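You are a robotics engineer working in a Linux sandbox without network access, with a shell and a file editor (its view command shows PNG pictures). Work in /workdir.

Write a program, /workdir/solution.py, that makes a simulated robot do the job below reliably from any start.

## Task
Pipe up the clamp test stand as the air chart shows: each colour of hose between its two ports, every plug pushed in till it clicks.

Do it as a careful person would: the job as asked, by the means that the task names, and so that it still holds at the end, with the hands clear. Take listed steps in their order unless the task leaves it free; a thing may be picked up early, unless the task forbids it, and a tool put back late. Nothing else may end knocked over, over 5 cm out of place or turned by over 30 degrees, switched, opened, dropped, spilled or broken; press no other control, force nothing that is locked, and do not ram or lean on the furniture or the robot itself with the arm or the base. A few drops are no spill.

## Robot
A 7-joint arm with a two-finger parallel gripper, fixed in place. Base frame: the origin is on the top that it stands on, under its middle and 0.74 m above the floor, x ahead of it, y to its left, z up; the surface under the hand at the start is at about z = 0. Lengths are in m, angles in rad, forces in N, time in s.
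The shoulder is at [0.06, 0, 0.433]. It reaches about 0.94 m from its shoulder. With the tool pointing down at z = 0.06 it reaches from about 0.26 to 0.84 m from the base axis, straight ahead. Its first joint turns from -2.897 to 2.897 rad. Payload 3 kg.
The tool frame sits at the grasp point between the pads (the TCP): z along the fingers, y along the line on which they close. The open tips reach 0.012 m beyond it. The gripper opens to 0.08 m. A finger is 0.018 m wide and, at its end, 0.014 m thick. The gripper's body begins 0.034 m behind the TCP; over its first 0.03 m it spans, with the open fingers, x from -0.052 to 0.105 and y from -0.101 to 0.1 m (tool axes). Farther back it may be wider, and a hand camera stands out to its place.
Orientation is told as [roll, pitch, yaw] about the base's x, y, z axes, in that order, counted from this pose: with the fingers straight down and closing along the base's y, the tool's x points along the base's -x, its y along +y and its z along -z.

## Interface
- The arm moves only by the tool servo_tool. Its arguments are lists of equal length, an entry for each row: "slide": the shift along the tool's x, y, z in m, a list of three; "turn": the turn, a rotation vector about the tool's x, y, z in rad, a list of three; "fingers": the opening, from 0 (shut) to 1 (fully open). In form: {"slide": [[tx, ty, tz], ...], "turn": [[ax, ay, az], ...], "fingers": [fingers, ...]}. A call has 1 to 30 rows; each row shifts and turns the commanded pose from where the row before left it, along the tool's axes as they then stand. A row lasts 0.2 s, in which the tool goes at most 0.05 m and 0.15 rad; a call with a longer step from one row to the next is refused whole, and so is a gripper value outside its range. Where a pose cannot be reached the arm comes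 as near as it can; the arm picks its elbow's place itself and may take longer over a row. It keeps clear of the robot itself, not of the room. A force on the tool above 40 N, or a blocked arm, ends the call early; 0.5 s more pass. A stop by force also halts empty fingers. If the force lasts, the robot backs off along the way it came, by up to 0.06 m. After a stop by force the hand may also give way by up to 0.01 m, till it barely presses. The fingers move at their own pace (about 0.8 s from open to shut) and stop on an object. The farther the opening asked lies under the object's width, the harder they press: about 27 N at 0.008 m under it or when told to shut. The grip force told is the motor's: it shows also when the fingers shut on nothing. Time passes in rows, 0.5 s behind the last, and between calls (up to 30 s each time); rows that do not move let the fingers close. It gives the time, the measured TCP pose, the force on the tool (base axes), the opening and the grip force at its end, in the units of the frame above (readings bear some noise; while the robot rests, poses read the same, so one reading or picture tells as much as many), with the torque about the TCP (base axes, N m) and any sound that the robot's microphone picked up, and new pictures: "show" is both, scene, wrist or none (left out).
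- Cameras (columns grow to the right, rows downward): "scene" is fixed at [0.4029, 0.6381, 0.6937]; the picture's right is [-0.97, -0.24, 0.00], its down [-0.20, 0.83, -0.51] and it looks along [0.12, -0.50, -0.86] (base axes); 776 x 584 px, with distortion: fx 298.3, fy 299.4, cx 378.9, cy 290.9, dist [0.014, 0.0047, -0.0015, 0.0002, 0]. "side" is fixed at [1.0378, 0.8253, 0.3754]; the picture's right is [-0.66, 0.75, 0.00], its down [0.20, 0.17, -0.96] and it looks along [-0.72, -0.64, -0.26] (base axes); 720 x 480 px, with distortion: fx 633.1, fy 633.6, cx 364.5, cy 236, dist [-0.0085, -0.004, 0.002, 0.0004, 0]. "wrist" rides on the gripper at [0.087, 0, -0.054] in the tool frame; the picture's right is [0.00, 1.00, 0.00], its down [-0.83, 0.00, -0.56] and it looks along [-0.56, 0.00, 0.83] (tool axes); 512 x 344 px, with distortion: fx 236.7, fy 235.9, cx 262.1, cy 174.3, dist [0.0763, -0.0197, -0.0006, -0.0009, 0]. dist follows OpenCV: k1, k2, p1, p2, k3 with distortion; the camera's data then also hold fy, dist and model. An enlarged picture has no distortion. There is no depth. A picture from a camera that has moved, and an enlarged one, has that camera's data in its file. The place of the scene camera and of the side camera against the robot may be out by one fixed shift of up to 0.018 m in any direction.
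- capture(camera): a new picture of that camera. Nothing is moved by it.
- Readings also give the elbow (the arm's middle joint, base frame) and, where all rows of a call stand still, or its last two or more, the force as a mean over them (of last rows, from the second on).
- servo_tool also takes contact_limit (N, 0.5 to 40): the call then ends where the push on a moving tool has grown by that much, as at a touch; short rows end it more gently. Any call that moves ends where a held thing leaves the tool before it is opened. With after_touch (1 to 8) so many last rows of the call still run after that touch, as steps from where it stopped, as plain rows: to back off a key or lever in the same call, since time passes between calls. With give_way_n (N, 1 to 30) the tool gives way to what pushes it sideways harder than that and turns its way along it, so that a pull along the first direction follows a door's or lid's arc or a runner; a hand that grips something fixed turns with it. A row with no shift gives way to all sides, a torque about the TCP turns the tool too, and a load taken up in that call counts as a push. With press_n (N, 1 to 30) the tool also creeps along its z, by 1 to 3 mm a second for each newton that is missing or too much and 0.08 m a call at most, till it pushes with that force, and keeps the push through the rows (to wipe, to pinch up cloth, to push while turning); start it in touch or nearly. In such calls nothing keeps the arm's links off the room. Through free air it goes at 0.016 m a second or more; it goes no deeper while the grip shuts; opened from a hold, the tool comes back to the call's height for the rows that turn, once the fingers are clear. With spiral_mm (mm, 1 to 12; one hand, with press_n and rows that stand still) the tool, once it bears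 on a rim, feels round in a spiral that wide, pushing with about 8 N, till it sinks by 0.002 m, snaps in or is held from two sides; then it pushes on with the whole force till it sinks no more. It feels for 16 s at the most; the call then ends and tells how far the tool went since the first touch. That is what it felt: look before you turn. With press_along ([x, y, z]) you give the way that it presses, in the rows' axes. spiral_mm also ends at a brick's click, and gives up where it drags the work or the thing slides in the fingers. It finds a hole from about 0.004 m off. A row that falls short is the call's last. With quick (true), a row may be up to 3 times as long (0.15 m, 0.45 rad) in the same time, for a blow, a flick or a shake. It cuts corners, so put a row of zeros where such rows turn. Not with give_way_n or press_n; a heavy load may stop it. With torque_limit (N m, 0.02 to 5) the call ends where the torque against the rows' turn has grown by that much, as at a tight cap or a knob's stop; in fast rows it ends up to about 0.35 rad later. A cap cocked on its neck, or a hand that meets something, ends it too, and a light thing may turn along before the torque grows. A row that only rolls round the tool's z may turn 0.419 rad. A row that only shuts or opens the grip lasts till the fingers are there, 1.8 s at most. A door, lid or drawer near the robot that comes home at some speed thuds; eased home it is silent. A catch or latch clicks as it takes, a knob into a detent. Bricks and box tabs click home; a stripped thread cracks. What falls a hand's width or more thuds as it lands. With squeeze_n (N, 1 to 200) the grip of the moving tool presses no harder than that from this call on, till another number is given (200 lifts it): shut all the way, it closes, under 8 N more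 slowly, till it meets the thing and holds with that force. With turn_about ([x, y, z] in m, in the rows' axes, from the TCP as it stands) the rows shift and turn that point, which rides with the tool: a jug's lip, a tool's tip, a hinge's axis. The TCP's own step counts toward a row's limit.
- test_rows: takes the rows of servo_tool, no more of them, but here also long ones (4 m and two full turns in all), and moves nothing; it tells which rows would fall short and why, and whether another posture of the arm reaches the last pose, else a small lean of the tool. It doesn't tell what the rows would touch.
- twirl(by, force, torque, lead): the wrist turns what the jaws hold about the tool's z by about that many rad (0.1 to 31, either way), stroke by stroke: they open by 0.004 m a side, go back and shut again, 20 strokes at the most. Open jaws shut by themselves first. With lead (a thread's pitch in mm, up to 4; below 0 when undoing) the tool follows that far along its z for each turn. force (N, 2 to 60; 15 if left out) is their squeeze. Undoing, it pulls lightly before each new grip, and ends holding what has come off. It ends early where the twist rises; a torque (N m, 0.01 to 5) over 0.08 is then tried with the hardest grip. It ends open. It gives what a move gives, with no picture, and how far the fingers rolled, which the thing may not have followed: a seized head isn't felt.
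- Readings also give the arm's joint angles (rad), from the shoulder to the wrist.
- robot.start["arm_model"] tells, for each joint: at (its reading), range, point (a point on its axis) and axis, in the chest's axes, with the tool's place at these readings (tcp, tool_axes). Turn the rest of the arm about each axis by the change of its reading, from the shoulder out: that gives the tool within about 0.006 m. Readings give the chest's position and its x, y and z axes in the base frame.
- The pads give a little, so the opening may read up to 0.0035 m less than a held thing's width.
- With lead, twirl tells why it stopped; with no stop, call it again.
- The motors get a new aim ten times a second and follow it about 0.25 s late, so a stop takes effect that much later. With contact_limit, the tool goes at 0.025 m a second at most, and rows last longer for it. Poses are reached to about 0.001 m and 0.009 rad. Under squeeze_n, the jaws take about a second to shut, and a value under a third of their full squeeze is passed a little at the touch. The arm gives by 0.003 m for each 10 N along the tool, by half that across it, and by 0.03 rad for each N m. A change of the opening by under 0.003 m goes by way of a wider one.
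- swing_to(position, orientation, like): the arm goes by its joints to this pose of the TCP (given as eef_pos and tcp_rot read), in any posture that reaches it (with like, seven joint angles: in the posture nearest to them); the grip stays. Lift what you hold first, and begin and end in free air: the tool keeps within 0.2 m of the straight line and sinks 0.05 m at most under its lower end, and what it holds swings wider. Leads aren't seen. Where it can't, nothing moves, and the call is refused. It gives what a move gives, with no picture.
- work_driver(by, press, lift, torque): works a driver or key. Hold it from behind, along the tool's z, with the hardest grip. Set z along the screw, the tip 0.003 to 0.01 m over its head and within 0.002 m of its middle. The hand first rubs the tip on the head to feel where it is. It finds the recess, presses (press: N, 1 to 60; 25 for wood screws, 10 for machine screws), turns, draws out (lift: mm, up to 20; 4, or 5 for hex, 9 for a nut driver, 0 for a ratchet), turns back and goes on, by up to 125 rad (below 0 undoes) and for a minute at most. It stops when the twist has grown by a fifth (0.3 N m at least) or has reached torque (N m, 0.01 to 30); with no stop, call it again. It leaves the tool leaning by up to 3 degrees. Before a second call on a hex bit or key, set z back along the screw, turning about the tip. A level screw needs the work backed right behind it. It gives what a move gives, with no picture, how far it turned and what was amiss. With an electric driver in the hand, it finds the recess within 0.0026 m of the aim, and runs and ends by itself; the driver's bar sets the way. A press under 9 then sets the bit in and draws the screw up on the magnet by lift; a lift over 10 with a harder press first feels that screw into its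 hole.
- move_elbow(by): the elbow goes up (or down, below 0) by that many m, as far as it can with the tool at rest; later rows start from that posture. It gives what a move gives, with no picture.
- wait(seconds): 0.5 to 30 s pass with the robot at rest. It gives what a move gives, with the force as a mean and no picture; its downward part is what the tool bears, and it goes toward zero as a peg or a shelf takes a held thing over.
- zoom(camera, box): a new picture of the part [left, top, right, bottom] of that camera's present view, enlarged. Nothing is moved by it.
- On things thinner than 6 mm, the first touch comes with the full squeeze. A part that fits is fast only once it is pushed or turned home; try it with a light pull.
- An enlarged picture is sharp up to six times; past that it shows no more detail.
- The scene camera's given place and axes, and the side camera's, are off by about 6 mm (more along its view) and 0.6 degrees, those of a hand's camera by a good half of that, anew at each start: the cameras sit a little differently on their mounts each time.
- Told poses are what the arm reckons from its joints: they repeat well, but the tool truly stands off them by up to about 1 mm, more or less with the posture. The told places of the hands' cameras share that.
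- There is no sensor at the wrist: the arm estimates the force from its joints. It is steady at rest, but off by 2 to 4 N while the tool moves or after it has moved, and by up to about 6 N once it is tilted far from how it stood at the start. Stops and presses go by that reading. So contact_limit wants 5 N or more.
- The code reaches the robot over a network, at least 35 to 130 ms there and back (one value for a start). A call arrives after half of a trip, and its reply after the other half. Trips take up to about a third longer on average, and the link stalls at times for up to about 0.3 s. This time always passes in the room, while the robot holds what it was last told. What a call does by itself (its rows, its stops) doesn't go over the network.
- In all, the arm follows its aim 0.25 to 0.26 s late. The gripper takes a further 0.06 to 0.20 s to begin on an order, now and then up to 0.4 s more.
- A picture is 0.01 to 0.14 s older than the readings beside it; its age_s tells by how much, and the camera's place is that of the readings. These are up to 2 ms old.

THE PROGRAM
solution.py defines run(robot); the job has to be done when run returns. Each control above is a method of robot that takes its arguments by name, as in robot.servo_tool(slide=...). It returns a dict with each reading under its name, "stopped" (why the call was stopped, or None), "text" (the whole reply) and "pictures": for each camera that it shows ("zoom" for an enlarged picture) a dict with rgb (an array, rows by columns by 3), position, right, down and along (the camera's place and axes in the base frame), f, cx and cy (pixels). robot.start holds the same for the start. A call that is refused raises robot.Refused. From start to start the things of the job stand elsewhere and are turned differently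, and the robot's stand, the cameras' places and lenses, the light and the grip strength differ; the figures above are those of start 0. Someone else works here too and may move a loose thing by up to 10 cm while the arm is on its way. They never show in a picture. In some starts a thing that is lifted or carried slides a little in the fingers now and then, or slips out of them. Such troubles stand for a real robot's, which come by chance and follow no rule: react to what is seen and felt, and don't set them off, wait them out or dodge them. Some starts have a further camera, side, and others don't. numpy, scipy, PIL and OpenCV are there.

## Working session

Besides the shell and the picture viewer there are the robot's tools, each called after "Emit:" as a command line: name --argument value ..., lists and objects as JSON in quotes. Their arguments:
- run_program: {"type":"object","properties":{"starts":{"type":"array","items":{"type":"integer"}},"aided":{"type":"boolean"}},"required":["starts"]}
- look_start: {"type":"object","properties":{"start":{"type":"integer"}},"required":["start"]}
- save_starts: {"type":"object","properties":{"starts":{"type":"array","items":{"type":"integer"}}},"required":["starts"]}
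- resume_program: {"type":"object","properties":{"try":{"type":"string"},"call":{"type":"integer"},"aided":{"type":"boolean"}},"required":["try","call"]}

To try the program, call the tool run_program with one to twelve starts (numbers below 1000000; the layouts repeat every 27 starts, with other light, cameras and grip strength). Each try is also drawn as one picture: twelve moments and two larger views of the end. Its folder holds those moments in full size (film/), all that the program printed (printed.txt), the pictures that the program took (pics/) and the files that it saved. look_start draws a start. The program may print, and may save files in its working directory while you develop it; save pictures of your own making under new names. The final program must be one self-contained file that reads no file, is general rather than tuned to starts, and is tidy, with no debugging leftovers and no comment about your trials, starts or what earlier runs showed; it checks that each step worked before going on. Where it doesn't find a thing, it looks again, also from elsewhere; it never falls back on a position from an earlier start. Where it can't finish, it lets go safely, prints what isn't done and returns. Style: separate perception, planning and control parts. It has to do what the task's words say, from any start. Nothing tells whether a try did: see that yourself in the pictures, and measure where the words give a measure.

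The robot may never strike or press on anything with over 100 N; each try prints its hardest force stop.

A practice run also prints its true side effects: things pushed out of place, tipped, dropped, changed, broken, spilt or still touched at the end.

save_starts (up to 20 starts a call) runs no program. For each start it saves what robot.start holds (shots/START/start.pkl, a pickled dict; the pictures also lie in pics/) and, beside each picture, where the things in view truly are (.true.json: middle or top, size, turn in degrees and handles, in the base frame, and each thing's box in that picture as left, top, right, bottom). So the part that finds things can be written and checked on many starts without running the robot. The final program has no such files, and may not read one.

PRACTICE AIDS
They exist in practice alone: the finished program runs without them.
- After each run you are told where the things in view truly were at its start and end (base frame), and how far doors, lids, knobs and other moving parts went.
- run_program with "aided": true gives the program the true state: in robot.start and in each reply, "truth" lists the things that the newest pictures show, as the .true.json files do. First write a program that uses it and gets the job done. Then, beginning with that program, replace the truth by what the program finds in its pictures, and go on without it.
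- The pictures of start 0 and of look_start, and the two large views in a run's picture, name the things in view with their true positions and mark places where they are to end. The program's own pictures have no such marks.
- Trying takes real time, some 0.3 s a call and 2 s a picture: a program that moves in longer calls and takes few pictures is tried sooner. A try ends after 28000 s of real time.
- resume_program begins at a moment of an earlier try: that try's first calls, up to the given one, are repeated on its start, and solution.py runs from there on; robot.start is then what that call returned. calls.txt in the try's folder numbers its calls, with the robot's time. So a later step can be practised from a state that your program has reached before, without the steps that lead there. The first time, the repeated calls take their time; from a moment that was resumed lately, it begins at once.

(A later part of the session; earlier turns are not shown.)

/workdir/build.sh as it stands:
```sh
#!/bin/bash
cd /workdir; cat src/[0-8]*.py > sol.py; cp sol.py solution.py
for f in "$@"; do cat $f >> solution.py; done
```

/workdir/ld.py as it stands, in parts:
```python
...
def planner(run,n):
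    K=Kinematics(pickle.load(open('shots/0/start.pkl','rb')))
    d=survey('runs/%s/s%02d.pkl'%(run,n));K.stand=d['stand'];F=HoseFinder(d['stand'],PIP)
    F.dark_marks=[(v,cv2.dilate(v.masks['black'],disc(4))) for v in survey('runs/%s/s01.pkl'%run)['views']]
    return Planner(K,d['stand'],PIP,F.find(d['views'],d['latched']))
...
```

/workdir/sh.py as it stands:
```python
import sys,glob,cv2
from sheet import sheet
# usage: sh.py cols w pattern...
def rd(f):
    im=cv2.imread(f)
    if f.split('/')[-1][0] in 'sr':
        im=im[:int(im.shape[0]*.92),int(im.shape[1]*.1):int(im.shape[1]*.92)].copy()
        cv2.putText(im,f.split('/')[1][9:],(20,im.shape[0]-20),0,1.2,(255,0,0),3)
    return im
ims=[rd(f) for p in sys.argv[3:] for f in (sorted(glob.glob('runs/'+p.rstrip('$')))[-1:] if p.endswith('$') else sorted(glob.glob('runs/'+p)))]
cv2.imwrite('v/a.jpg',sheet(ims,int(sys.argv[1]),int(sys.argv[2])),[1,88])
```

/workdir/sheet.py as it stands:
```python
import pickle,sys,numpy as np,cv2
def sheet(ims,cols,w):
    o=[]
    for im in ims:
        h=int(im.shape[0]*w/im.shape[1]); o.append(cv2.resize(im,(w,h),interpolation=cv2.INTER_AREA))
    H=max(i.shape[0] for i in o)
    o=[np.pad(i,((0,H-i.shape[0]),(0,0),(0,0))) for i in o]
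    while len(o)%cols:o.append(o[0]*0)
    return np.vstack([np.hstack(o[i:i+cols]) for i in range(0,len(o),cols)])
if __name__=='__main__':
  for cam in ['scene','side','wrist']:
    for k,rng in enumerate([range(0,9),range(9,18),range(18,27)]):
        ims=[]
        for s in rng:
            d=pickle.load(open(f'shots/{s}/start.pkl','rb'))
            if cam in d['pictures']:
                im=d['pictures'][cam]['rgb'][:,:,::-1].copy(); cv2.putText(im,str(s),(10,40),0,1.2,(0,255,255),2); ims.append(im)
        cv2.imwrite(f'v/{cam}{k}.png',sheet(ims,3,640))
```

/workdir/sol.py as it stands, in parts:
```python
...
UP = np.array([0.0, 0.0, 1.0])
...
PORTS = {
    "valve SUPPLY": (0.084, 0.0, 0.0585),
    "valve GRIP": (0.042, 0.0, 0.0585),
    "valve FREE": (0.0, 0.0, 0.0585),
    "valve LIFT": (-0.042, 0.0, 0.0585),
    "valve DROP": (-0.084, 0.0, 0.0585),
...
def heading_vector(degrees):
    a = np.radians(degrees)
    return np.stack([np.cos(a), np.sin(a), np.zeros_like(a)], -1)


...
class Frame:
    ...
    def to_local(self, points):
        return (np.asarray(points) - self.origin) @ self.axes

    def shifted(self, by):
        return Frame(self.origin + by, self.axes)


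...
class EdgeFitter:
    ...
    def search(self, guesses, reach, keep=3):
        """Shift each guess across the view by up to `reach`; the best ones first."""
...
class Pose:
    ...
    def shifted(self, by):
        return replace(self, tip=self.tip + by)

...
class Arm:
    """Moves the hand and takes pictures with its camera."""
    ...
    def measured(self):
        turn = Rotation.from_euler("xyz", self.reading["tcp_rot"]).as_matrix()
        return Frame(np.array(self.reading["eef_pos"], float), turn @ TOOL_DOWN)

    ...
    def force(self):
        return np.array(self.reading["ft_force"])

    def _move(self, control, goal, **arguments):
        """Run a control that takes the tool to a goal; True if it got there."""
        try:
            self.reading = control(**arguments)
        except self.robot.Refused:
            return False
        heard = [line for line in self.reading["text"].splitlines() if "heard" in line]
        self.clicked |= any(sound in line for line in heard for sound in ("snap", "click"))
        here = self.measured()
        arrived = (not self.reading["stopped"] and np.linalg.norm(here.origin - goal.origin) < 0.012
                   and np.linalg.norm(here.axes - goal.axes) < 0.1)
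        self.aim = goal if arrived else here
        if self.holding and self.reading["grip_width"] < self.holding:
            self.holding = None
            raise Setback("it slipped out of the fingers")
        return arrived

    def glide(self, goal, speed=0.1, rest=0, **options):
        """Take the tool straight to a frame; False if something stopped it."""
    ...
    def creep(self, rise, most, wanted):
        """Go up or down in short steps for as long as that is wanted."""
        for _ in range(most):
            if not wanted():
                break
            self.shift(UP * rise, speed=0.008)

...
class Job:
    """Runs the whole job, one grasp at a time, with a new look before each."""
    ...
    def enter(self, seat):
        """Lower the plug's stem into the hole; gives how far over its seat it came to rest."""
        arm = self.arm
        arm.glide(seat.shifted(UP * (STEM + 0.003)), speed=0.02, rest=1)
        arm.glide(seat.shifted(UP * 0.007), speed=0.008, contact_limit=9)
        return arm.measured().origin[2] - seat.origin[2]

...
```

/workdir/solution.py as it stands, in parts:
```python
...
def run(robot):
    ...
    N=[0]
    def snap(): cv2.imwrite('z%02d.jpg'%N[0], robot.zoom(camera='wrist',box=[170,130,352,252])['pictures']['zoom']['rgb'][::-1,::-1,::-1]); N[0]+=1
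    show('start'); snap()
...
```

View /workdir/v/a.jpg

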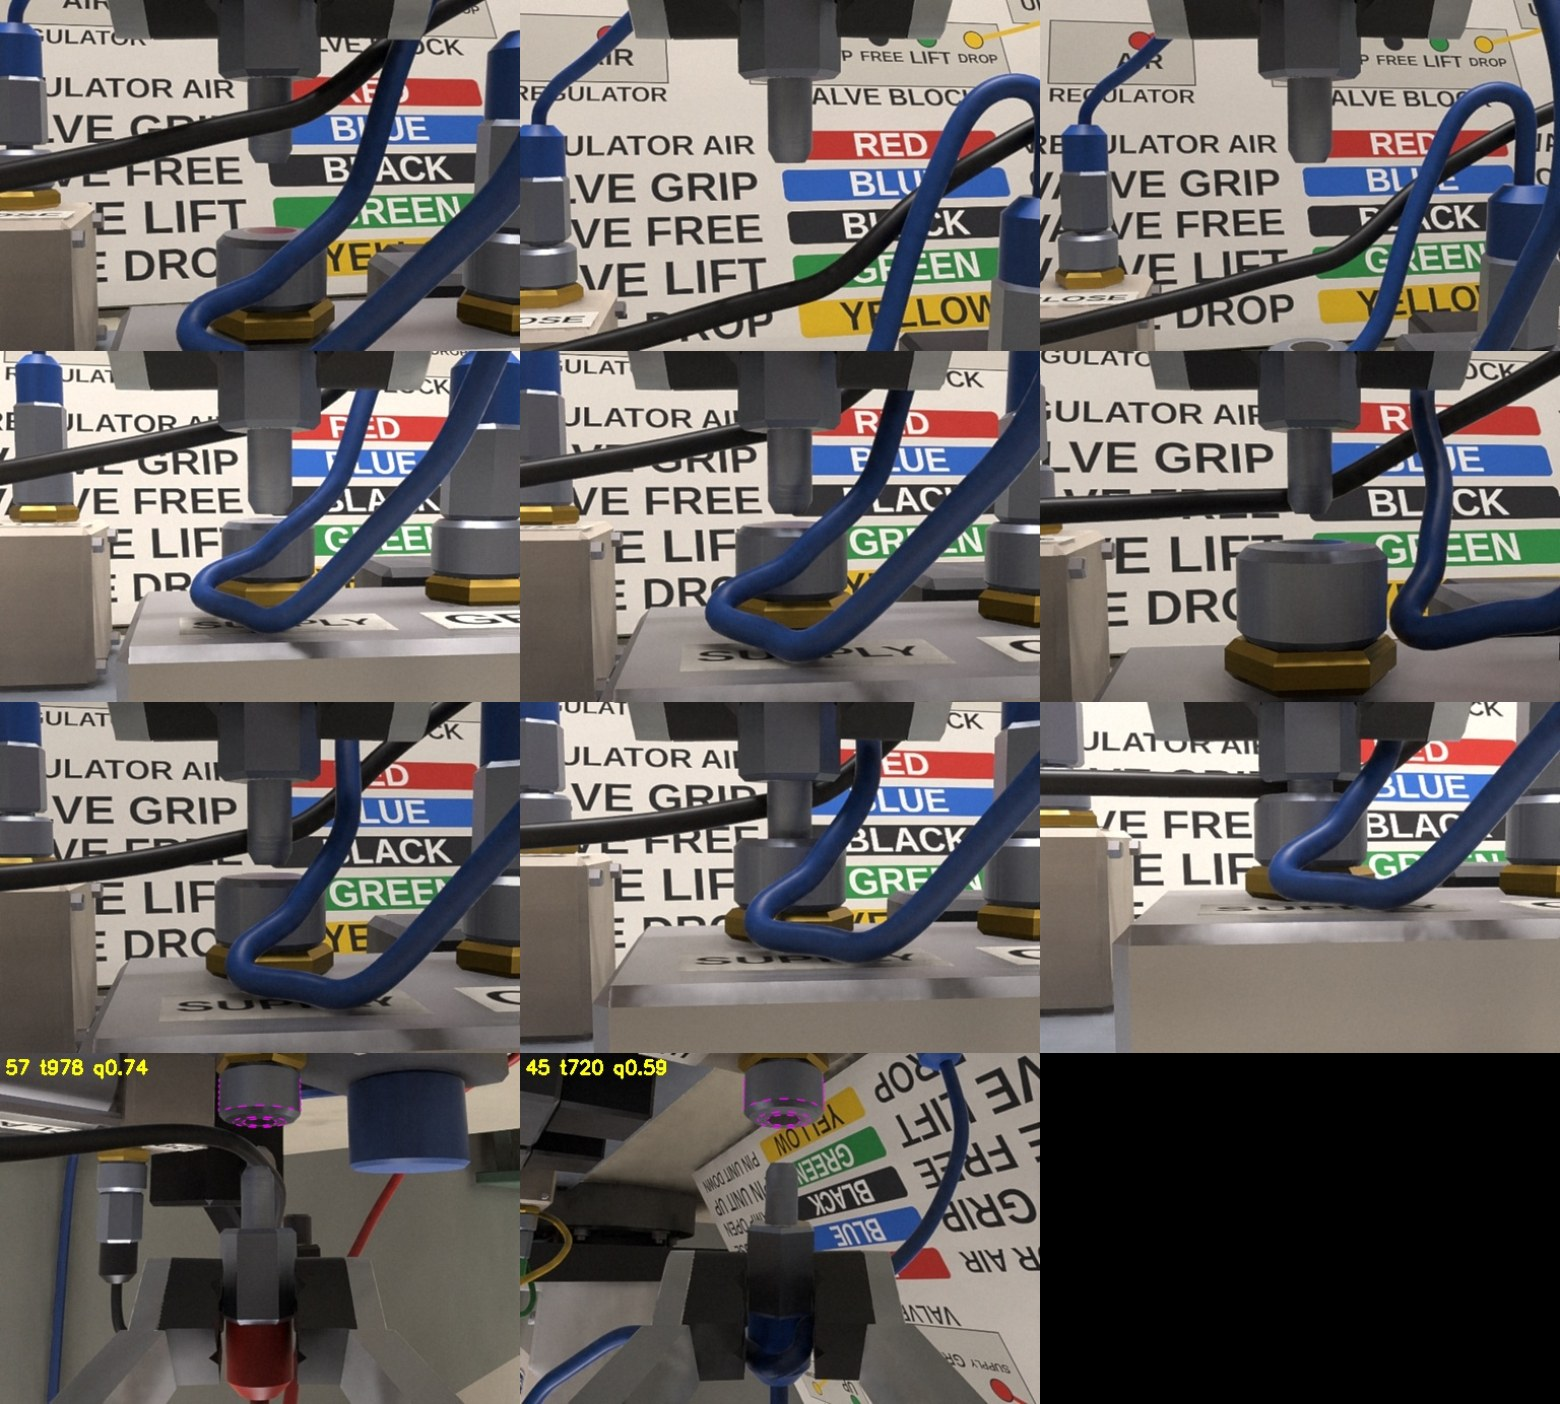

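```bash
cd /workdir && cat > snap.py <<'E'
import sys,re,glob,numpy as np
# insertions that did not snap in the first push
n0=0;F0=[]
for f in sorted(sum((glob.glob('runs/%s/log.txt'%p) for p in sys.argv[1:]),[])):
    L=open(f).read().splitlines()
    for i,l in enumerate(L):
        if '< sight' not in l: continue
        z=float(re.search(r'Pose\(\[\s*\S+\s+\S+\s+([\d.]+)',l)[1]); port=' '.join(l.split()[4:6])
        fit=[x for x in L[i-1:i] if 'fit' in x][0].split()[3]
        def pf(x):
            m=re.search(r'servo \[(.*?)\].*F \[(.*?)\]',x); return eval(m[1])[2],eval(m[2])[2]
        idle=pf([x for x in L[:i] if 'servo' in x][-1])[1]
        seq=[];snapped=False
        for x in L[i+4:i+9]:
            if 'servo' not in x: break
            h,F=pf(x)
            if h-z>.012 or (seq and F-idle<seq[-1][1]-1 and h-z>=seq[-1][0]/1000-.0001 and 'snap' not in x): break
            seq.append((round((h-z)*1000,1),round(F-idle)))
            if 'snap' in x: snapped=True;break
        if not seq: continue
        if snapped and len(seq)==1: n0+=1;F0.append(seq[0]);continue
        if '148' in f and int(fit)>66: continue
        print(f.split('/')[1],port,'f'+fit,l.split()[1],seq,'SNAP' if snapped else '')
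F0=np.array(F0);print(n0,np.percentile(F0[:,0],[0,5,50,95,100]),np.percentile(F0[:,1],[0,5,50,95,100]))
E
python snap.py '020*' '021*' '024*' '028*'
```

```text
020_start10 clamp OPEN f6 c104 [(1.6, 8), (0.0, 9)] SNAP
020_start10 valve FREE f12 c164 [(1.0, 9), (-0.7, 10)] SNAP
020_start10 valve GRIP f24 c280 [(0.8, 11), (-1.1, 10)] SNAP
020_start12 valve SUPPLY f48 c617 [(1.4, 11), (-0.2, 12)] SNAP
020_start33 clamp OPEN f6 c97 [(1.1, 8), (-0.6, 9)] SNAP
020_start33 valve FREE f12 c155 [(1.6, 11), (-0.4, 12)] SNAP
020_start33 clamp CLOSE f18 c218 [(1.4, 13), (-0.2, 14)] SNAP
020_start33 regulator AIR f30 c334 [(1.3, 9), (-0.4, 10)] SNAP
020_start54 clamp OPEN f6 c97 [(1.2, 10), (-0.6, 9)] SNAP
020_start54 pin unit f30 c412 [(0.3, 9), (-1.8, 9)] SNAP
020_start54 clamp CLOSE f42 c603 [(0.7, 8), (-1.2, 9)] SNAP
020_start54 valve GRIP f48 c695 [(1.9, 12), (-1.3, 9)] SNAP
020_start54 regulator AIR f54 c758 [(1.8, 13), (-1.1, 10)] SNAP
020_start57 clamp OPEN f6 c95 [(3.2, 12), (0.5, 9)] SNAP
020_start57 valve DROP f27 c315 [(0.4, 9), (-1.6, 9)] SNAP
020_start57 regulator AIR f57 c678 [(2.1, 10), (0.4, 10)] SNAP
020_start82 clamp OPEN f6 c95 [(1.9, 10), (0.2, 10)] SNAP
020_start82 regulator AIR f63 c725 [(4.2, 17), (0.8, 15)] SNAP
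020_start82 valve SUPPLY f69 c815 [(2.1, 13), (-0.4, 10)] SNAP
021_start13 clamp OPEN f6 c96 [(1.5, 8), (-0.4, 8)] SNAP
021_start14 valve FREE f12 c156 [(0.6, 10), (-2.0, 10)] SNAP
021_start14 valve GRIP f24 c342 [(1.6, 10), (-0.5, 11)] SNAP
021_start14 regulator AIR f30 c438 [(1.3, 9), (-0.3, 8)] SNAP
021_start15 clamp CLOSE f42 c339 [(3.3, 13), (-0.4, 10)] SNAP
021_start15 valve GRIP f48 c428 [(0.7, 9), (-0.5, 9)] SNAP
021_start15 regulator AIR f54 c492 [(1.7, 11), (0.3, 13)] SNAP
021_start16 clamp OPEN f9 c100 [(5.5, 16), (5.0, 19), (3.7, 21), (3.1, 23)] 
021_start16 clamp OPEN f18 c120 [(5.5, 16), (5.5, 19), (5.4, 23)] 
021_start16 clamp OPEN f24 c186 [(3.4, 14), (2.9, 17), (2.2, 20), (1.2, 22), (0.5, 23)] 
021_start16 clamp OPEN f30 c202 [(1.7, 11), (-0.6, 11)] SNAP
021_start16 regulator AIR f75 c564 [(4.0, 16), (3.5, 19), (2.7, 21), (-0.2, 20)] SNAP
021_start16 valve SUPPLY f81 c620 [(1.4, 8), (-1.0, 8)] SNAP
021_start17 clamp OPEN f6 c97 [(3.4, 13), (0.3, 9)] SNAP
021_start17 regulator AIR f30 c336 [(2.1, 9), (-0.4, 10)] SNAP
021_start17 valve SUPPLY f36 c390 [(1.4, 11), (-0.4, 10)] SNAP
021_start18 regulator AIR f30 c336 [(3.3, 13), (0.8, 10)] SNAP
021_start18 valve SUPPLY f36 c392 [(0.9, 10), (-0.7, 9)] SNAP
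021_start20 pin unit f30 c332 [(2.8, 16), (2.3, 23)] 
021_start20 pin unit f33 c340 [(2.3, 16), (1.4, 20), (0.8, 24)] SNAP
021_start20 clamp CLOSE f45 c526 [(1.9, 15), (0.2, 15)] SNAP
021_start20 valve GRIP f54 c622 [(0.8, 8), (-0.6, 10)] SNAP
021_start20 regulator AIR f60 c686 [(1.3, 8), (-0.6, 10)] SNAP
021_start21 clamp OPEN f6 c95 [(3.7, 10), (0.7, 8)] SNAP
021_start21 clamp CLOSE f26 c311 [(2.6, 14), (0.1, 14), (-1.9, 14), (-2.2, 17), (-2.5, 23)] 
021_start21 clamp CLOSE f49 c631 [(3.5, 15), (1.4, 17), (-0.9, 13), (-3.3, 13), (-4.9, 12)] 
021_start21 clamp CLOSE f52 c642 [(2.2, 16), (0.3, 13), (-0.8, 16), (-1.9, 18), (-2.3, 22)] 
021_start21 valve LIFT f67 c766 [(1.0, 13), (-0.4, 13)] SNAP
021_start21 clamp CLOSE f73 c826 [(1.6, 12), (0.0, 12)] SNAP
021_start21 valve GRIP f79 c915 [(3.2, 18), (2.8, 23)] 
021_start21 valve GRIP f85 c928 [(3.7, 17), (3.2, 23)] 
021_start21 valve GRIP f91 c941 [(2.7, 13), (2.5, 16), (2.2, 23)] 
021_start21 valve GRIP f97 c1000 [(2.4, 15), (0.1, 12)] SNAP
021_start22 clamp OPEN f6 c97 [(1.7, 10), (0.2, 12)] SNAP
021_start22 clamp CLOSE f45 c559 [(1.2, 12), (0.1, 14)] SNAP
021_start22 regulator AIR f63 c769 [(3.3, 14), (0.2, 11)] SNAP
021_start22 valve SUPPLY f69 c860 [(0.6, 11), (-1.5, 10)] SNAP
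021_start23 clamp OPEN f6 c97 [(1.4, 9), (-0.4, 10)] SNAP
021_start23 valve DROP f25 c341 [(0.7, 9), (-1.6, 10)] SNAP
021_start23 clamp CLOSE f43 c591 [(1.5, 10), (-0.6, 9)] SNAP
021_start23 regulator AIR f55 c744 [(2.3, 11), (0.4, 11)] SNAP
021_start24 clamp OPEN f6 c96 [(2.1, 10), (-0.1, 10)] SNAP
021_start24 valve DROP f24 c263 [(0.2, 10), (-1.5, 10)] SNAP
021_start39 clamp OPEN f6 c97 [(1.8, 8), (-0.1, 10)] SNAP
021_start39 clamp CLOSE f42 c595 [(1.2, 10), (-0.4, 10)] SNAP
021_start39 valve GRIP f48 c647 [(1.3, 11), (-0.3, 11)] SNAP
021_start39 regulator AIR f54 c711 [(3.6, 13), (0.8, 11)] SNAP
024_start110 clamp OPEN f6 c112 [(3.0, 12), (0.3, 10)] SNAP
024_start110 clamp CLOSE f18 c232 [(3.2, 15), (0.3, 12), (-2.5, 12)] SNAP
024_start110 regulator AIR f30 c350 [(3.4, 14), (-0.3, 12)] SNAP
024_start110 valve DROP f48 c520 [(0.2, 9), (-1.4, 11)] SNAP
024_start112 pin unit f21 c256 [(0.6, 10), (-1.1, 10)] SNAP
024_start112 valve LIFT f27 c312 [(1.9, 13), (-1.3, 10)] SNAP
024_start112 clamp OPEN f33 c376 [(3.3, 11), (0.1, 9)] SNAP
024_start112 valve FREE f39 c431 [(0.1, 10), (-2.2, 9)] SNAP
024_start112 clamp CLOSE f45 c494 [(3.5, 13), (2.0, 16), (0.1, 16)] SNAP
024_start112 regulator AIR f57 c612 [(2.0, 11), (-0.1, 10)] SNAP
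024_start113 clamp OPEN f6 c95 [(1.8, 8), (-0.4, 9)] SNAP
024_start113 clamp CLOSE f18 c215 [(1.2, 10), (0.1, 10)] SNAP
024_start113 regulator AIR f30 c330 [(1.6, 10), (0.2, 8)] SNAP
024_start113 valve LIFT f60 c685 [(0.4, 11), (-1.2, 11)] SNAP
024_start115 valve DROP f12 c190 [(3.6, 19), (0.6, 17), (-0.5, 19), (-6.9, 4), (-8.7, 5)] 
024_start115 valve DROP f15 c202 [(-3.1, 2), (-4.5, 7), (-4.5, 9), (-4.7, 16), (-5.2, 21)] 
024_start115 clamp OPEN f42 c520 [(1.7, 9), (-0.3, 9)] SNAP
024_start116 clamp OPEN f6 c96 [(3.5, 16), (0.4, 12)] SNAP
024_start117 valve DROP f12 c186 [(2.1, 14), (-1.0, 11)] SNAP
024_start117 clamp OPEN f18 c249 [(3.4, 13), (0.2, 10)] SNAP
024_start117 clamp CLOSE f42 c521 [(1.7, 11), (-0.2, 10), (-2.7, 12)] SNAP
024_start121 pin unit f18 c213 [(0.8, 8), (-0.7, 11)] SNAP
024_start121 valve LIFT f36 c456 [(0.8, 10), (-0.8, 12)] SNAP
024_start121 regulator AIR f78 c943 [(2.1, 9), (-0.3, 10)] SNAP
024_start127 clamp CLOSE f18 c219 [(1.2, 12), (-0.2, 12)] SNAP
024_start127 valve GRIP f24 c274 [(1.0, 10), (-1.0, 11)] SNAP
024_start127 regulator AIR f30 c374 [(3.1, 12), (2.5, 16), (-0.9, 15), (-2.1, 15), (-5.0, 14)] 
024_start127 regulator AIR f33 c386 [(2.5, 14), (1.8, 18), (1.6, 22), (1.2, 26)] 
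024_start127 regulator AIR f39 c401 [(3.5, 13), (1.8, 16), (1.7, 20), (0.3, 0), (0.0, 29)] 
024_start127 regulator AIR f48 c474 [(1.4, 9), (-0.2, 10)] SNAP
024_start132 clamp OPEN f6 c97 [(1.6, 10), (-0.3, 11)] SNAP
024_start132 valve FREE f12 c155 [(2.1, 11), (0.0, 10)] SNAP
024_start132 valve GRIP f48 c539 [(0.6, 11), (-1.2, 11)] SNAP
024_start133 clamp OPEN f18 c212 [(3.1, 15), (-0.5, 12)] SNAP
024_start133 valve FREE f24 c271 [(2.0, 8), (-0.2, 11)] SNAP
024_start133 valve LIFT f36 c423 [(0.8, 10), (-1.3, 8)] SNAP
024_start133 clamp CLOSE f42 c485 [(2.1, 11), (0.3, 10)] SNAP
024_start134 valve FREE f12 c150 [(1.8, 11), (0.1, 12)] SNAP
024_start134 clamp CLOSE f18 c213 [(3.3, 14), (-0.1, 13)] SNAP
024_start134 valve DROP f36 c416 [(1.8, 11), (-0.3, 14)] SNAP
024_start134 regulator AIR f54 c631 [(1.8, 10), (0.9, 10)] SNAP
028_start139 clamp OPEN f30 c377 [(3.5, 13), (0.5, 11)] SNAP
028_start139 valve FREE f36 c440 [(1.1, 10), (-0.8, 12)] SNAP
028_start139 clamp CLOSE f42 c505 [(1.6, 10), (-0.2, 12)] SNAP
028_start141 clamp CLOSE f18 c228 [(3.0, 16), (2.5, 19), (1.3, 23)] 
028_start141 clamp CLOSE f21 c246 [(2.0, 12), (0.2, 10)] SNAP
028_start141 regulator AIR f33 c371 [(3.2, 15), (-0.2, 10)] SNAP
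028_start141 pin unit f45 c533 [(0.4, 10), (-1.0, 12)] SNAP
028_start143 clamp OPEN f6 c96 [(1.9, 10), (0.0, 9)] SNAP
028_start143 valve FREE f12 c159 [(1.1, 8), (-0.9, 10)] SNAP
028_start143 regulator AIR f30 c346 [(0.9, 10), (-1.0, 9)] SNAP
028_start143 valve SUPPLY f36 c406 [(1.3, 10), (-0.6, 10)] SNAP
028_start145 clamp OPEN f6 c96 [(3.4, 13), (0.5, 10)] SNAP
028_start145 clamp CLOSE f18 c228 [(1.4, 9), (-0.1, 11)] SNAP
028_start145 valve GRIP f24 c286 [(0.9, 10), (-0.7, 12)] SNAP
028_start145 valve LIFT f48 c562 [(0.3, 10), (-1.5, 11)] SNAP
028_start145 valve SUPPLY f60 c721 [(1.5, 12), (-0.3, 12)] SNAP
028_start146 clamp OPEN f6 c97 [(2.0, 8), (-0.1, 8)] SNAP
028_start146 pin unit f33 c388 [(0.4, 9), (-1.1, 11)] SNAP
028_start146 valve SUPPLY f63 c727 [(1.3, 12), (-0.2, 14)] SNAP
028_start148 clamp OPEN f6 c96 [(1.3, 11), (-0.4, 10)] SNAP
028_start148 valve FREE f12 c154 [(1.9, 11), (0.0, 13)] SNAP
028_start148 valve DROP f24 c315 [(1.2, 10), (-0.9, 11)] SNAP
028_start148 clamp CLOSE f45 c570 [(5.1, 18), (4.0, 20), (1.1, 14), (-0.3, 16)] SNAP
028_start148 regulator AIR f57 c769 [(2.2, 13), (1.8, 17), (1.2, 18), (-0.9, 19)] SNAP
028_start148 valve SUPPLY f63 c831 [(2.8, 17), (2.4, 19), (1.4, 24)] 
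028_start148 valve SUPPLY f66 c850 [(2.3, 20), (1.9, 23)] 
028_start151 valve FREE f15 c161 [(3.3, 21), (3.2, 18)] 
028_start151 valve FREE f18 c177 [(3.7, 19), (0.3, 16), (-1.6, 15)] SNAP
028_start151 clamp CLOSE f30 c254 [(2.1, 11), (-0.1, 11)] SNAP
028_start151 valve GRIP f36 c312 [(1.3, 9), (-0.6, 10)] SNAP
028_start151 valve LIFT f60 c556 [(2.3, 16), (-0.1, 15)] SNAP
028_start151 regulator AIR f66 c623 [(1.6, 10), (0.3, 10)] SNAP
028_start151 valve SUPPLY f72 c684 [(2.1, 11), (0.0, 11)] SNAP
028_start155 clamp CLOSE f48 c580 [(1.0, 10), (-0.4, 11)] SNAP
028_start155 valve GRIP f54 c636 [(0.9, 10), (-1.1, 10)] SNAP
028_start155 regulator AIR f66 c763 [(1.5, 8), (-0.3, 8)] SNAP
028_start156 valve LIFT f24 c271 [(1.3, 10), (-0.7, 11)] SNAP
028_start156 clamp CLOSE f42 c461 [(1.6, 9), (-0.4, 11)] SNAP
028_start156 valve GRIP f48 c517 [(0.5, 10), (-1.6, 12)] SNAP
028_start156 valve SUPPLY f60 c643 [(1.2, 10), (-0.8, 10)] SNAP
230 [-0.6 -0.4  0.4  1.2  2.2] [ 6.  8. 10. 12. 16.]
```

```bash
cd /workdir && cat ld.py | head -40; cat > near.py <<'E'
import sys,numpy as np
from ld import *
import sol
from sol import *
E
grep -n "class HoseFinder" -A130 src/14_scene.py
```

```text
from sol import *
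import pickle,glob,sys,time
np.set_printoptions(precision=2,suppress=True,linewidth=220)
def pic(d,mount):
    d=dict(d);d['rgb']=cv2.imdecode(d['rgb'],1);return Picture(d,mount)
def fit(f):
    d=pickle.load(open(f,'rb'));d['p']=pic(d['pic'],d['mount']);d['part']=Part(**d['part']);d['guess']=Part(**d['guess']);d['aim']=Frame(**d['aim']);return d
def survey(f):
    d=pickle.load(open(f,'rb'));d['stand']=Frame(**d['stand']);d['views']=[View([pic(t,d['mount']) for t in T],d['cast']) for T in d['tiles']];return d
PIP=dict(red=['valve SUPPLY','regulator AIR'],blue=['valve GRIP','clamp CLOSE'],black=['valve FREE','clamp OPEN'],green=['valve LIFT','pin unit UP'],yellow=['valve DROP','pin unit DOWN'])
def planner(run,n):
    K=Kinematics(pickle.load(open('shots/0/start.pkl','rb')))
    d=survey('runs/%s/s%02d.pkl'%(run,n));K.stand=d['stand'];F=HoseFinder(d['stand'],PIP)
    F.dark_marks=[(v,cv2.dilate(v.masks['black'],disc(4))) for v in survey('runs/%s/s01.pkl'%run)['views']]
    return Planner(K,d['stand'],PIP,F.find(d['views'],d['latched']))
def gs(g): return g and '%.1f %s %s h%.0f l%.0f %s tail %.2f turn %.0f'%(g.cost,g.colour,g.pose.tip.round(3).tolist(),g.pose.heading,g.pose.lean,'plug' if g.plug else 'pinch',g.hold.tail if g.hold else 0,g.turn)
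194:class HoseFinder:
195-    """Finds the hoses in three views from above."""
196-
197-    def __init__(self, stand, piping):
198-        self.stand, self.piping = stand, piping
199-        self.dark_marks = None
200-
201-    def open_ports(self, views):
202-        """The ports whose bare hole shows in two of the views."""
203-        return {port for port, top in zip(PORTS, self.stand.to_base(PORT_TOPS))
204-                if sum(centre_of_hole(view, top) is not None for view in views) >= 2}
205-
206-    def find(self, views, latched):
207-        if self.dark_marks is None:
208-            self.dark_marks = [(view, cv2.dilate(view.masks["black"], disc(4))) for view in views]
209-        hoses = {}
210-        for colour in COLOURS:
211-            trace, ports = self._trace(views, colour), latched & set(self.piping[colour])
212-            plugs = self._plugs(views, colour)[:2 - len(ports)]
213-            hoses[colour] = Hose(trace, plugs, ports, lying_across(views, colour, trace))
214-        return hoses
215-
216-    def _credible(self, points, colour):
217-        """Whether points are over the bench and no part of the stand, the chart or the robot."""
218-        local = self.stand.to_local(points)
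219-        x, y, z = np.moveaxis(local, -1, 0)
220-        marked = np.all([view.sample(marks, points) for view, marks in self.dark_marks], 0)
221-        return ((np.abs(x) < 0.56) & (y < BENCH_FRONT + 0.01) & (y > CHART_FRONT - 0.03 - 0.3 * z)
222-                & (box_distance(local, FITTINGS) > 0.001) & (post_distance(local, PORT_TOPS) > 0.001)
223-                & (box_distance(points, ROBOT_MOUNT) > 0.004)
224-                & ~(marked & (colour == "black") & (y < PLATE[3] + 0.008 + 0.2 * z)))
225-
226-    def _trace(self, views, colour):
227-        """Points where the middle lines of one colour meet from all views."""
228-        lines = [middle_line(view, colour) for view in views]
229-        offsets = [np.minimum(inset(~line), 99) for line in lines]
230-        heights = np.arange(HOSE_RADIUS, 0.22, 0.002)
231-        found = []
232-        for view, line in zip(views, lines):
233-            pixels = np.argwhere(line)[:, ::-1]
234-            pixels = pixels[np.unique(pixels // 4, axis=0, return_index=True)[1]]
235-            rays = view.at_heights(pixels, heights)
236-            miss = np.sqrt(sum(other.sample(offset, rays) ** 2 for other, offset in zip(views, offsets)))
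237-            best = np.arange(len(rays)), (miss + 8 * heights + 0.7 * (heights > 0.005)).argmin(1)
238-            found.append(rays[best][miss[best] < 2.1])
239-        points = np.concatenate(found)
240-        points = points[np.unique(points // 0.003, axis=0, return_index=True)[1]]
241-        return strands_of(points[self._credible(points, colour)])
242-
243-    def _in_the_open(self, collar):
244-        local = self.stand.to_local(collar)
245-        return (local[1] > PLATE[2] and box_distance(local, FITTINGS) > 0.012
246-                and post_distance(local, PORT_TOPS + UP * (SHOULDER + PLUG_HALF)) > 0.006)
247-
248-    def _plugs(self, views, colour):
249-        """The plugs of one colour that lie in the open, the surest first."""
250-        found = []
251-        for view in views:
252-            for pixel in view.blobs(colour, 0.004 * view.f / view.eye[2])[0]:
253-                collar = collar_of(views, colour, view, pixel)
254-                if collar is not None and self._credible(collar, colour) and self._in_the_open(collar):
255-                    found.append(plug_at(views, colour, collar))
256-        plugs = []
257-        for score, plug in sorted(found, key=lambda item: -item[0]):
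258-            gaps = [np.linalg.norm(other.point(COLLAR_AT) - plug.point(COLLAR_AT)) for other in plugs]
259-            if score > 0.55 and min(gaps, default=1) > 0.016:
260-                plugs.append(plug)
261-        return plugs
262-
263-
```

```bash
cd /workdir && cat > near.py <<'E'
from ld import *
def near(run,n,port):
    P=planner(run,n); top=np.array(PORTS[port])
    for c,h in P.hoses.items():
        if not len(h.points): continue
        d=(P.stand.to_local(h.points)-top)*1000
        k=(np.hypot(d[:,0],d[:,1])<22)&(d[:,2]>-6)&(d[:,2]<45)
        if k.any(): print(run,n,port,c,d[k][np.argsort(d[k][:,0])].round().astype(int).tolist()[::2])
near('028_start148',14,'regulator AIR')
for n in (14,15,16,20): near('028_start148',n,'valve SUPPLY')
near('028_start141',3,'clamp CLOSE'); near('028_start151',2,'valve FREE')
E
python near.py
```

```text
028_start148 14 regulator AIR black [[-22, -2, 3], [-16, -2, 3], [-10, -4, 1], [1, -7, 1], [5, -9, -3], [6, -9, 2], [9, -9, 3], [12, -11, 8], [13, -11, 5], [16, -13, 8]]
028_start148 14 valve SUPPLY blue [[-22, -3, 41], [-14, 1, 37], [-10, 2, 33], [-8, 3, 31], [-5, 3, 28], [-1, 4, 22], [2, 5, 18], [2, 6, 20], [7, 6, 16], [10, 5, 14], [13, 5, 12], [17, 6, 12], [20, 5, 10]]
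028_start148 14 valve SUPPLY black [[10, 2, 33], [16, 1, 26], [21, 1, 24]]
028_start148 15 valve SUPPLY blue [[-19, 1, 41], [-17, 2, 42], [-14, 3, 41], [-13, 3, 39], [-8, 5, 33], [-7, 5, 31], [-4, 6, 28], [-3, 7, 28], [0, 7, 22], [3, 8, 20], [5, 8, 16], [8, 9, 18], [11, 10, 18], [15, 9, 14], [19, 9, 12]]
028_start148 15 valve SUPPLY black [[-15, -3, 41], [-12, -2, 39], [-9, 0, 39], [-5, 1, 35], [2, 3, 35], [7, 4, 33], [12, 3, 30], [15, 3, 26], [21, 5, 26]]
028_start148 16 valve SUPPLY blue [[-20, -1, 35], [-18, -1, 31], [-17, -1, 26], [-15, 1, 24], [-14, 4, 26], [-14, 6, 24], [-14, 10, 18], [-14, 8, 18], [-13, 13, 8], [-13, 12, 12], [-12, 17, 1]]
028_start148 16 valve SUPPLY black [[1, 8, 1], [4, 5, 8], [7, 4, 8], [11, 5, 8], [14, 6, 7], [17, 6, 8], [20, 7, 8]]
028_start148 20 valve SUPPLY blue [[-19, -10, 39], [-16, -9, 37], [-13, -8, 33], [-12, 8, 12], [-12, -7, 31], [-12, 0, 24], [-12, 2, 18], [-12, 5, 16], [-12, -5, 30], [-12, -4, 28], [-11, -3, 28], [-11, 14, 3], [-6, 18, -1], [-4, 18, -3], [-4, 18, -3], [3, 20, -5]]
028_start148 20 valve SUPPLY black [[-5, 7, 5], [-1, 3, 3], [5, 4, 3], [6, 4, 5], [11, 4, 5], [12, 5, 5], [16, 5, 5], [20, 5, 5]]
```

```bash
cd /workdir && cat > tails/sweep.py <<'E'

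def run(robot):
    st=robot.start
    arm=Arm.__new__(Arm); arm.robot=robot; arm.reading=st; arm.aim=arm.measured(); arm.opening=0; arm.holding=None; arm.clicked=False
    def show(tag): r=arm.reading; print(tag, r['time_s'], r['eef_pos'], r['ft_force'], r['grip_width'], r.get('stopped'), arm.clicked)
    N=[0]
    def snap(t):
        im=robot.zoom(camera='wrist',box=[170,110,352,232])['pictures']['zoom']['rgb'][::-1,::-1,::-1].copy()
        cv2.putText(im,t,(5,25),0,.8,(0,0,255),2); cv2.imwrite('z%02d.jpg'%N[0], im); N[0]+=1
    h=heading_vector(84.)
    seat=arm.aim.shifted(-UP*.0237)
    job=Job.__new__(Job); job.arm=arm
    L=.0145
    V=dict(front=((0,.05),(.022,.05),(.022,L),(0,L)),
           back=((0,.05),(-.022,.05),(-.022,L),(0,L)),
           rakeback=((0,.05),(.022,.05),(.022,L),(-.05,L),(0,L)),
           rakefront=((0,.05),(-.02,.05),(-.02,L),(.05,L),(0,L)))
    for name in ORDER:
        for k,(a,z) in enumerate(V[name]):
            arm.glide(seat.shifted(UP*z+a*h),speed=.02,contact_limit=9)
            if k>=3: show((name,a,z)); snap('%s %s'%(name,a))
        idle=arm.force[2]
        hh=job.enter(seat)
        if hh<.0098:
            arm.glide(seat.shifted(UP * -0.002), speed=0.008)
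            arm.creep(-0.002, 3, lambda: not arm.clicked and arm.force[2] < idle + 16)
        show('end %.4f'%hh); snap(name+' end')
        if arm.clicked: return
        arm.glide(seat.shifted(UP*.024),speed=.02)
ORDER=['rakeback','front','back','rakefront','rakeback']
E
./build.sh tails/sweep.py
```

```text
(no output)
```

Emit:
resume_program --try "028_start148" --call 843

```text
start 148: the program ran to its end; ended at 1072 s after 12 calls; force stops 0; side effects: air hose red b is still touched; air hose blue is still touched; picture: runs/031_start148/film.png
truly, at the start (base frame, m): green air hose middle [0.4, 0.413, 0.004]; green air plug middle [0.621, 0.406, 0.007], turned -91.0 degrees; green air plug middle [0.18, 0.413, 0.007], turned -91.0 degrees; black air hose middle [0.501, 0.389, 0.004]; black air plug middle [0.719, 0.364, 0.007], turned -98.0 degrees; black air plug middle [0.281, 0.389, 0.007], turned -86.0 degrees; red air hose middle [0.246, 0.305, 0.004]; red air plug middle [0.466, 0.321, 0.007], turned -86.0 degrees; red air plug middle [0.025, 0.296, 0.007], turned -87.0 degrees; yellow air hose middle [0.502, 0.305, 0.004]; yellow air plug middle [0.722, 0.318, 0.007], turned -86.0 degrees; yellow air plug middle [0.282, 0.285, 0.007], turned -85.0 degrees; blue air hose middle [0.283, 0.254, 0.004]; blue air plug middle [0.503, 0.261, 0.007], turned -89.0 degrees; blue air plug middle [0.062, 0.252, 0.007], turned -89.0 degrees; air chart middle [0.434, -0.099, 0.133], turned -174.0 degrees
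truly, at the end (base frame, m): green air hose middle [0.306, 0.141, 0.09]; green air plug middle [0.277, 0.116, 0.08], turned -65.0 degrees; green air plug middle [0.388, 0.177, 0.068], turned 59.0 degrees; black air hose middle [0.586, 0.151, 0.079]; black air plug middle [0.662, 0.091, 0.08], turned 61.0 degrees; black air plug middle [0.43, 0.177, 0.068], turned -158.0 degrees; red air hose middle [0.63, 0.181, 0.085]; red air plug middle [0.642, 0.183, 0.07], turned 71.0 degrees; red air plug middle [0.514, 0.177, 0.068], turned 26.0 degrees; yellow air hose middle [0.261, 0.132, 0.088]; yellow air plug middle [0.346, 0.177, 0.068], turned 72.0 degrees; blue air hose middle [0.508, 0.165, 0.106]; blue air plug middle [0.573, 0.091, 0.081], turned 179.0 degrees; blue air plug middle [0.472, 0.177, 0.068], turned -10.0 degrees; air chart middle [0.434, -0.099, 0.133], turned -174.0 degrees
('rakeback', -0.05, 0.0145) 1063.5 [0.5105, 0.1404, 0.0908] [-1.3, 3.0, 1.0] 0.0139 None False
('rakeback', 0, 0.0145) 1066.7 [0.5159, 0.1896, 0.0921] [0.7, 1.4, 1.1] 0.0139 None False
end 0.0086 1072.1 [0.5158, 0.1899, 0.0763] [-2.7, 0.3, 9.2] 0.0139 None True
```

```bash
cd /workdir && python sh.py 3 420 '031_start148/z*.jpg'
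```

```text
(no output)
```

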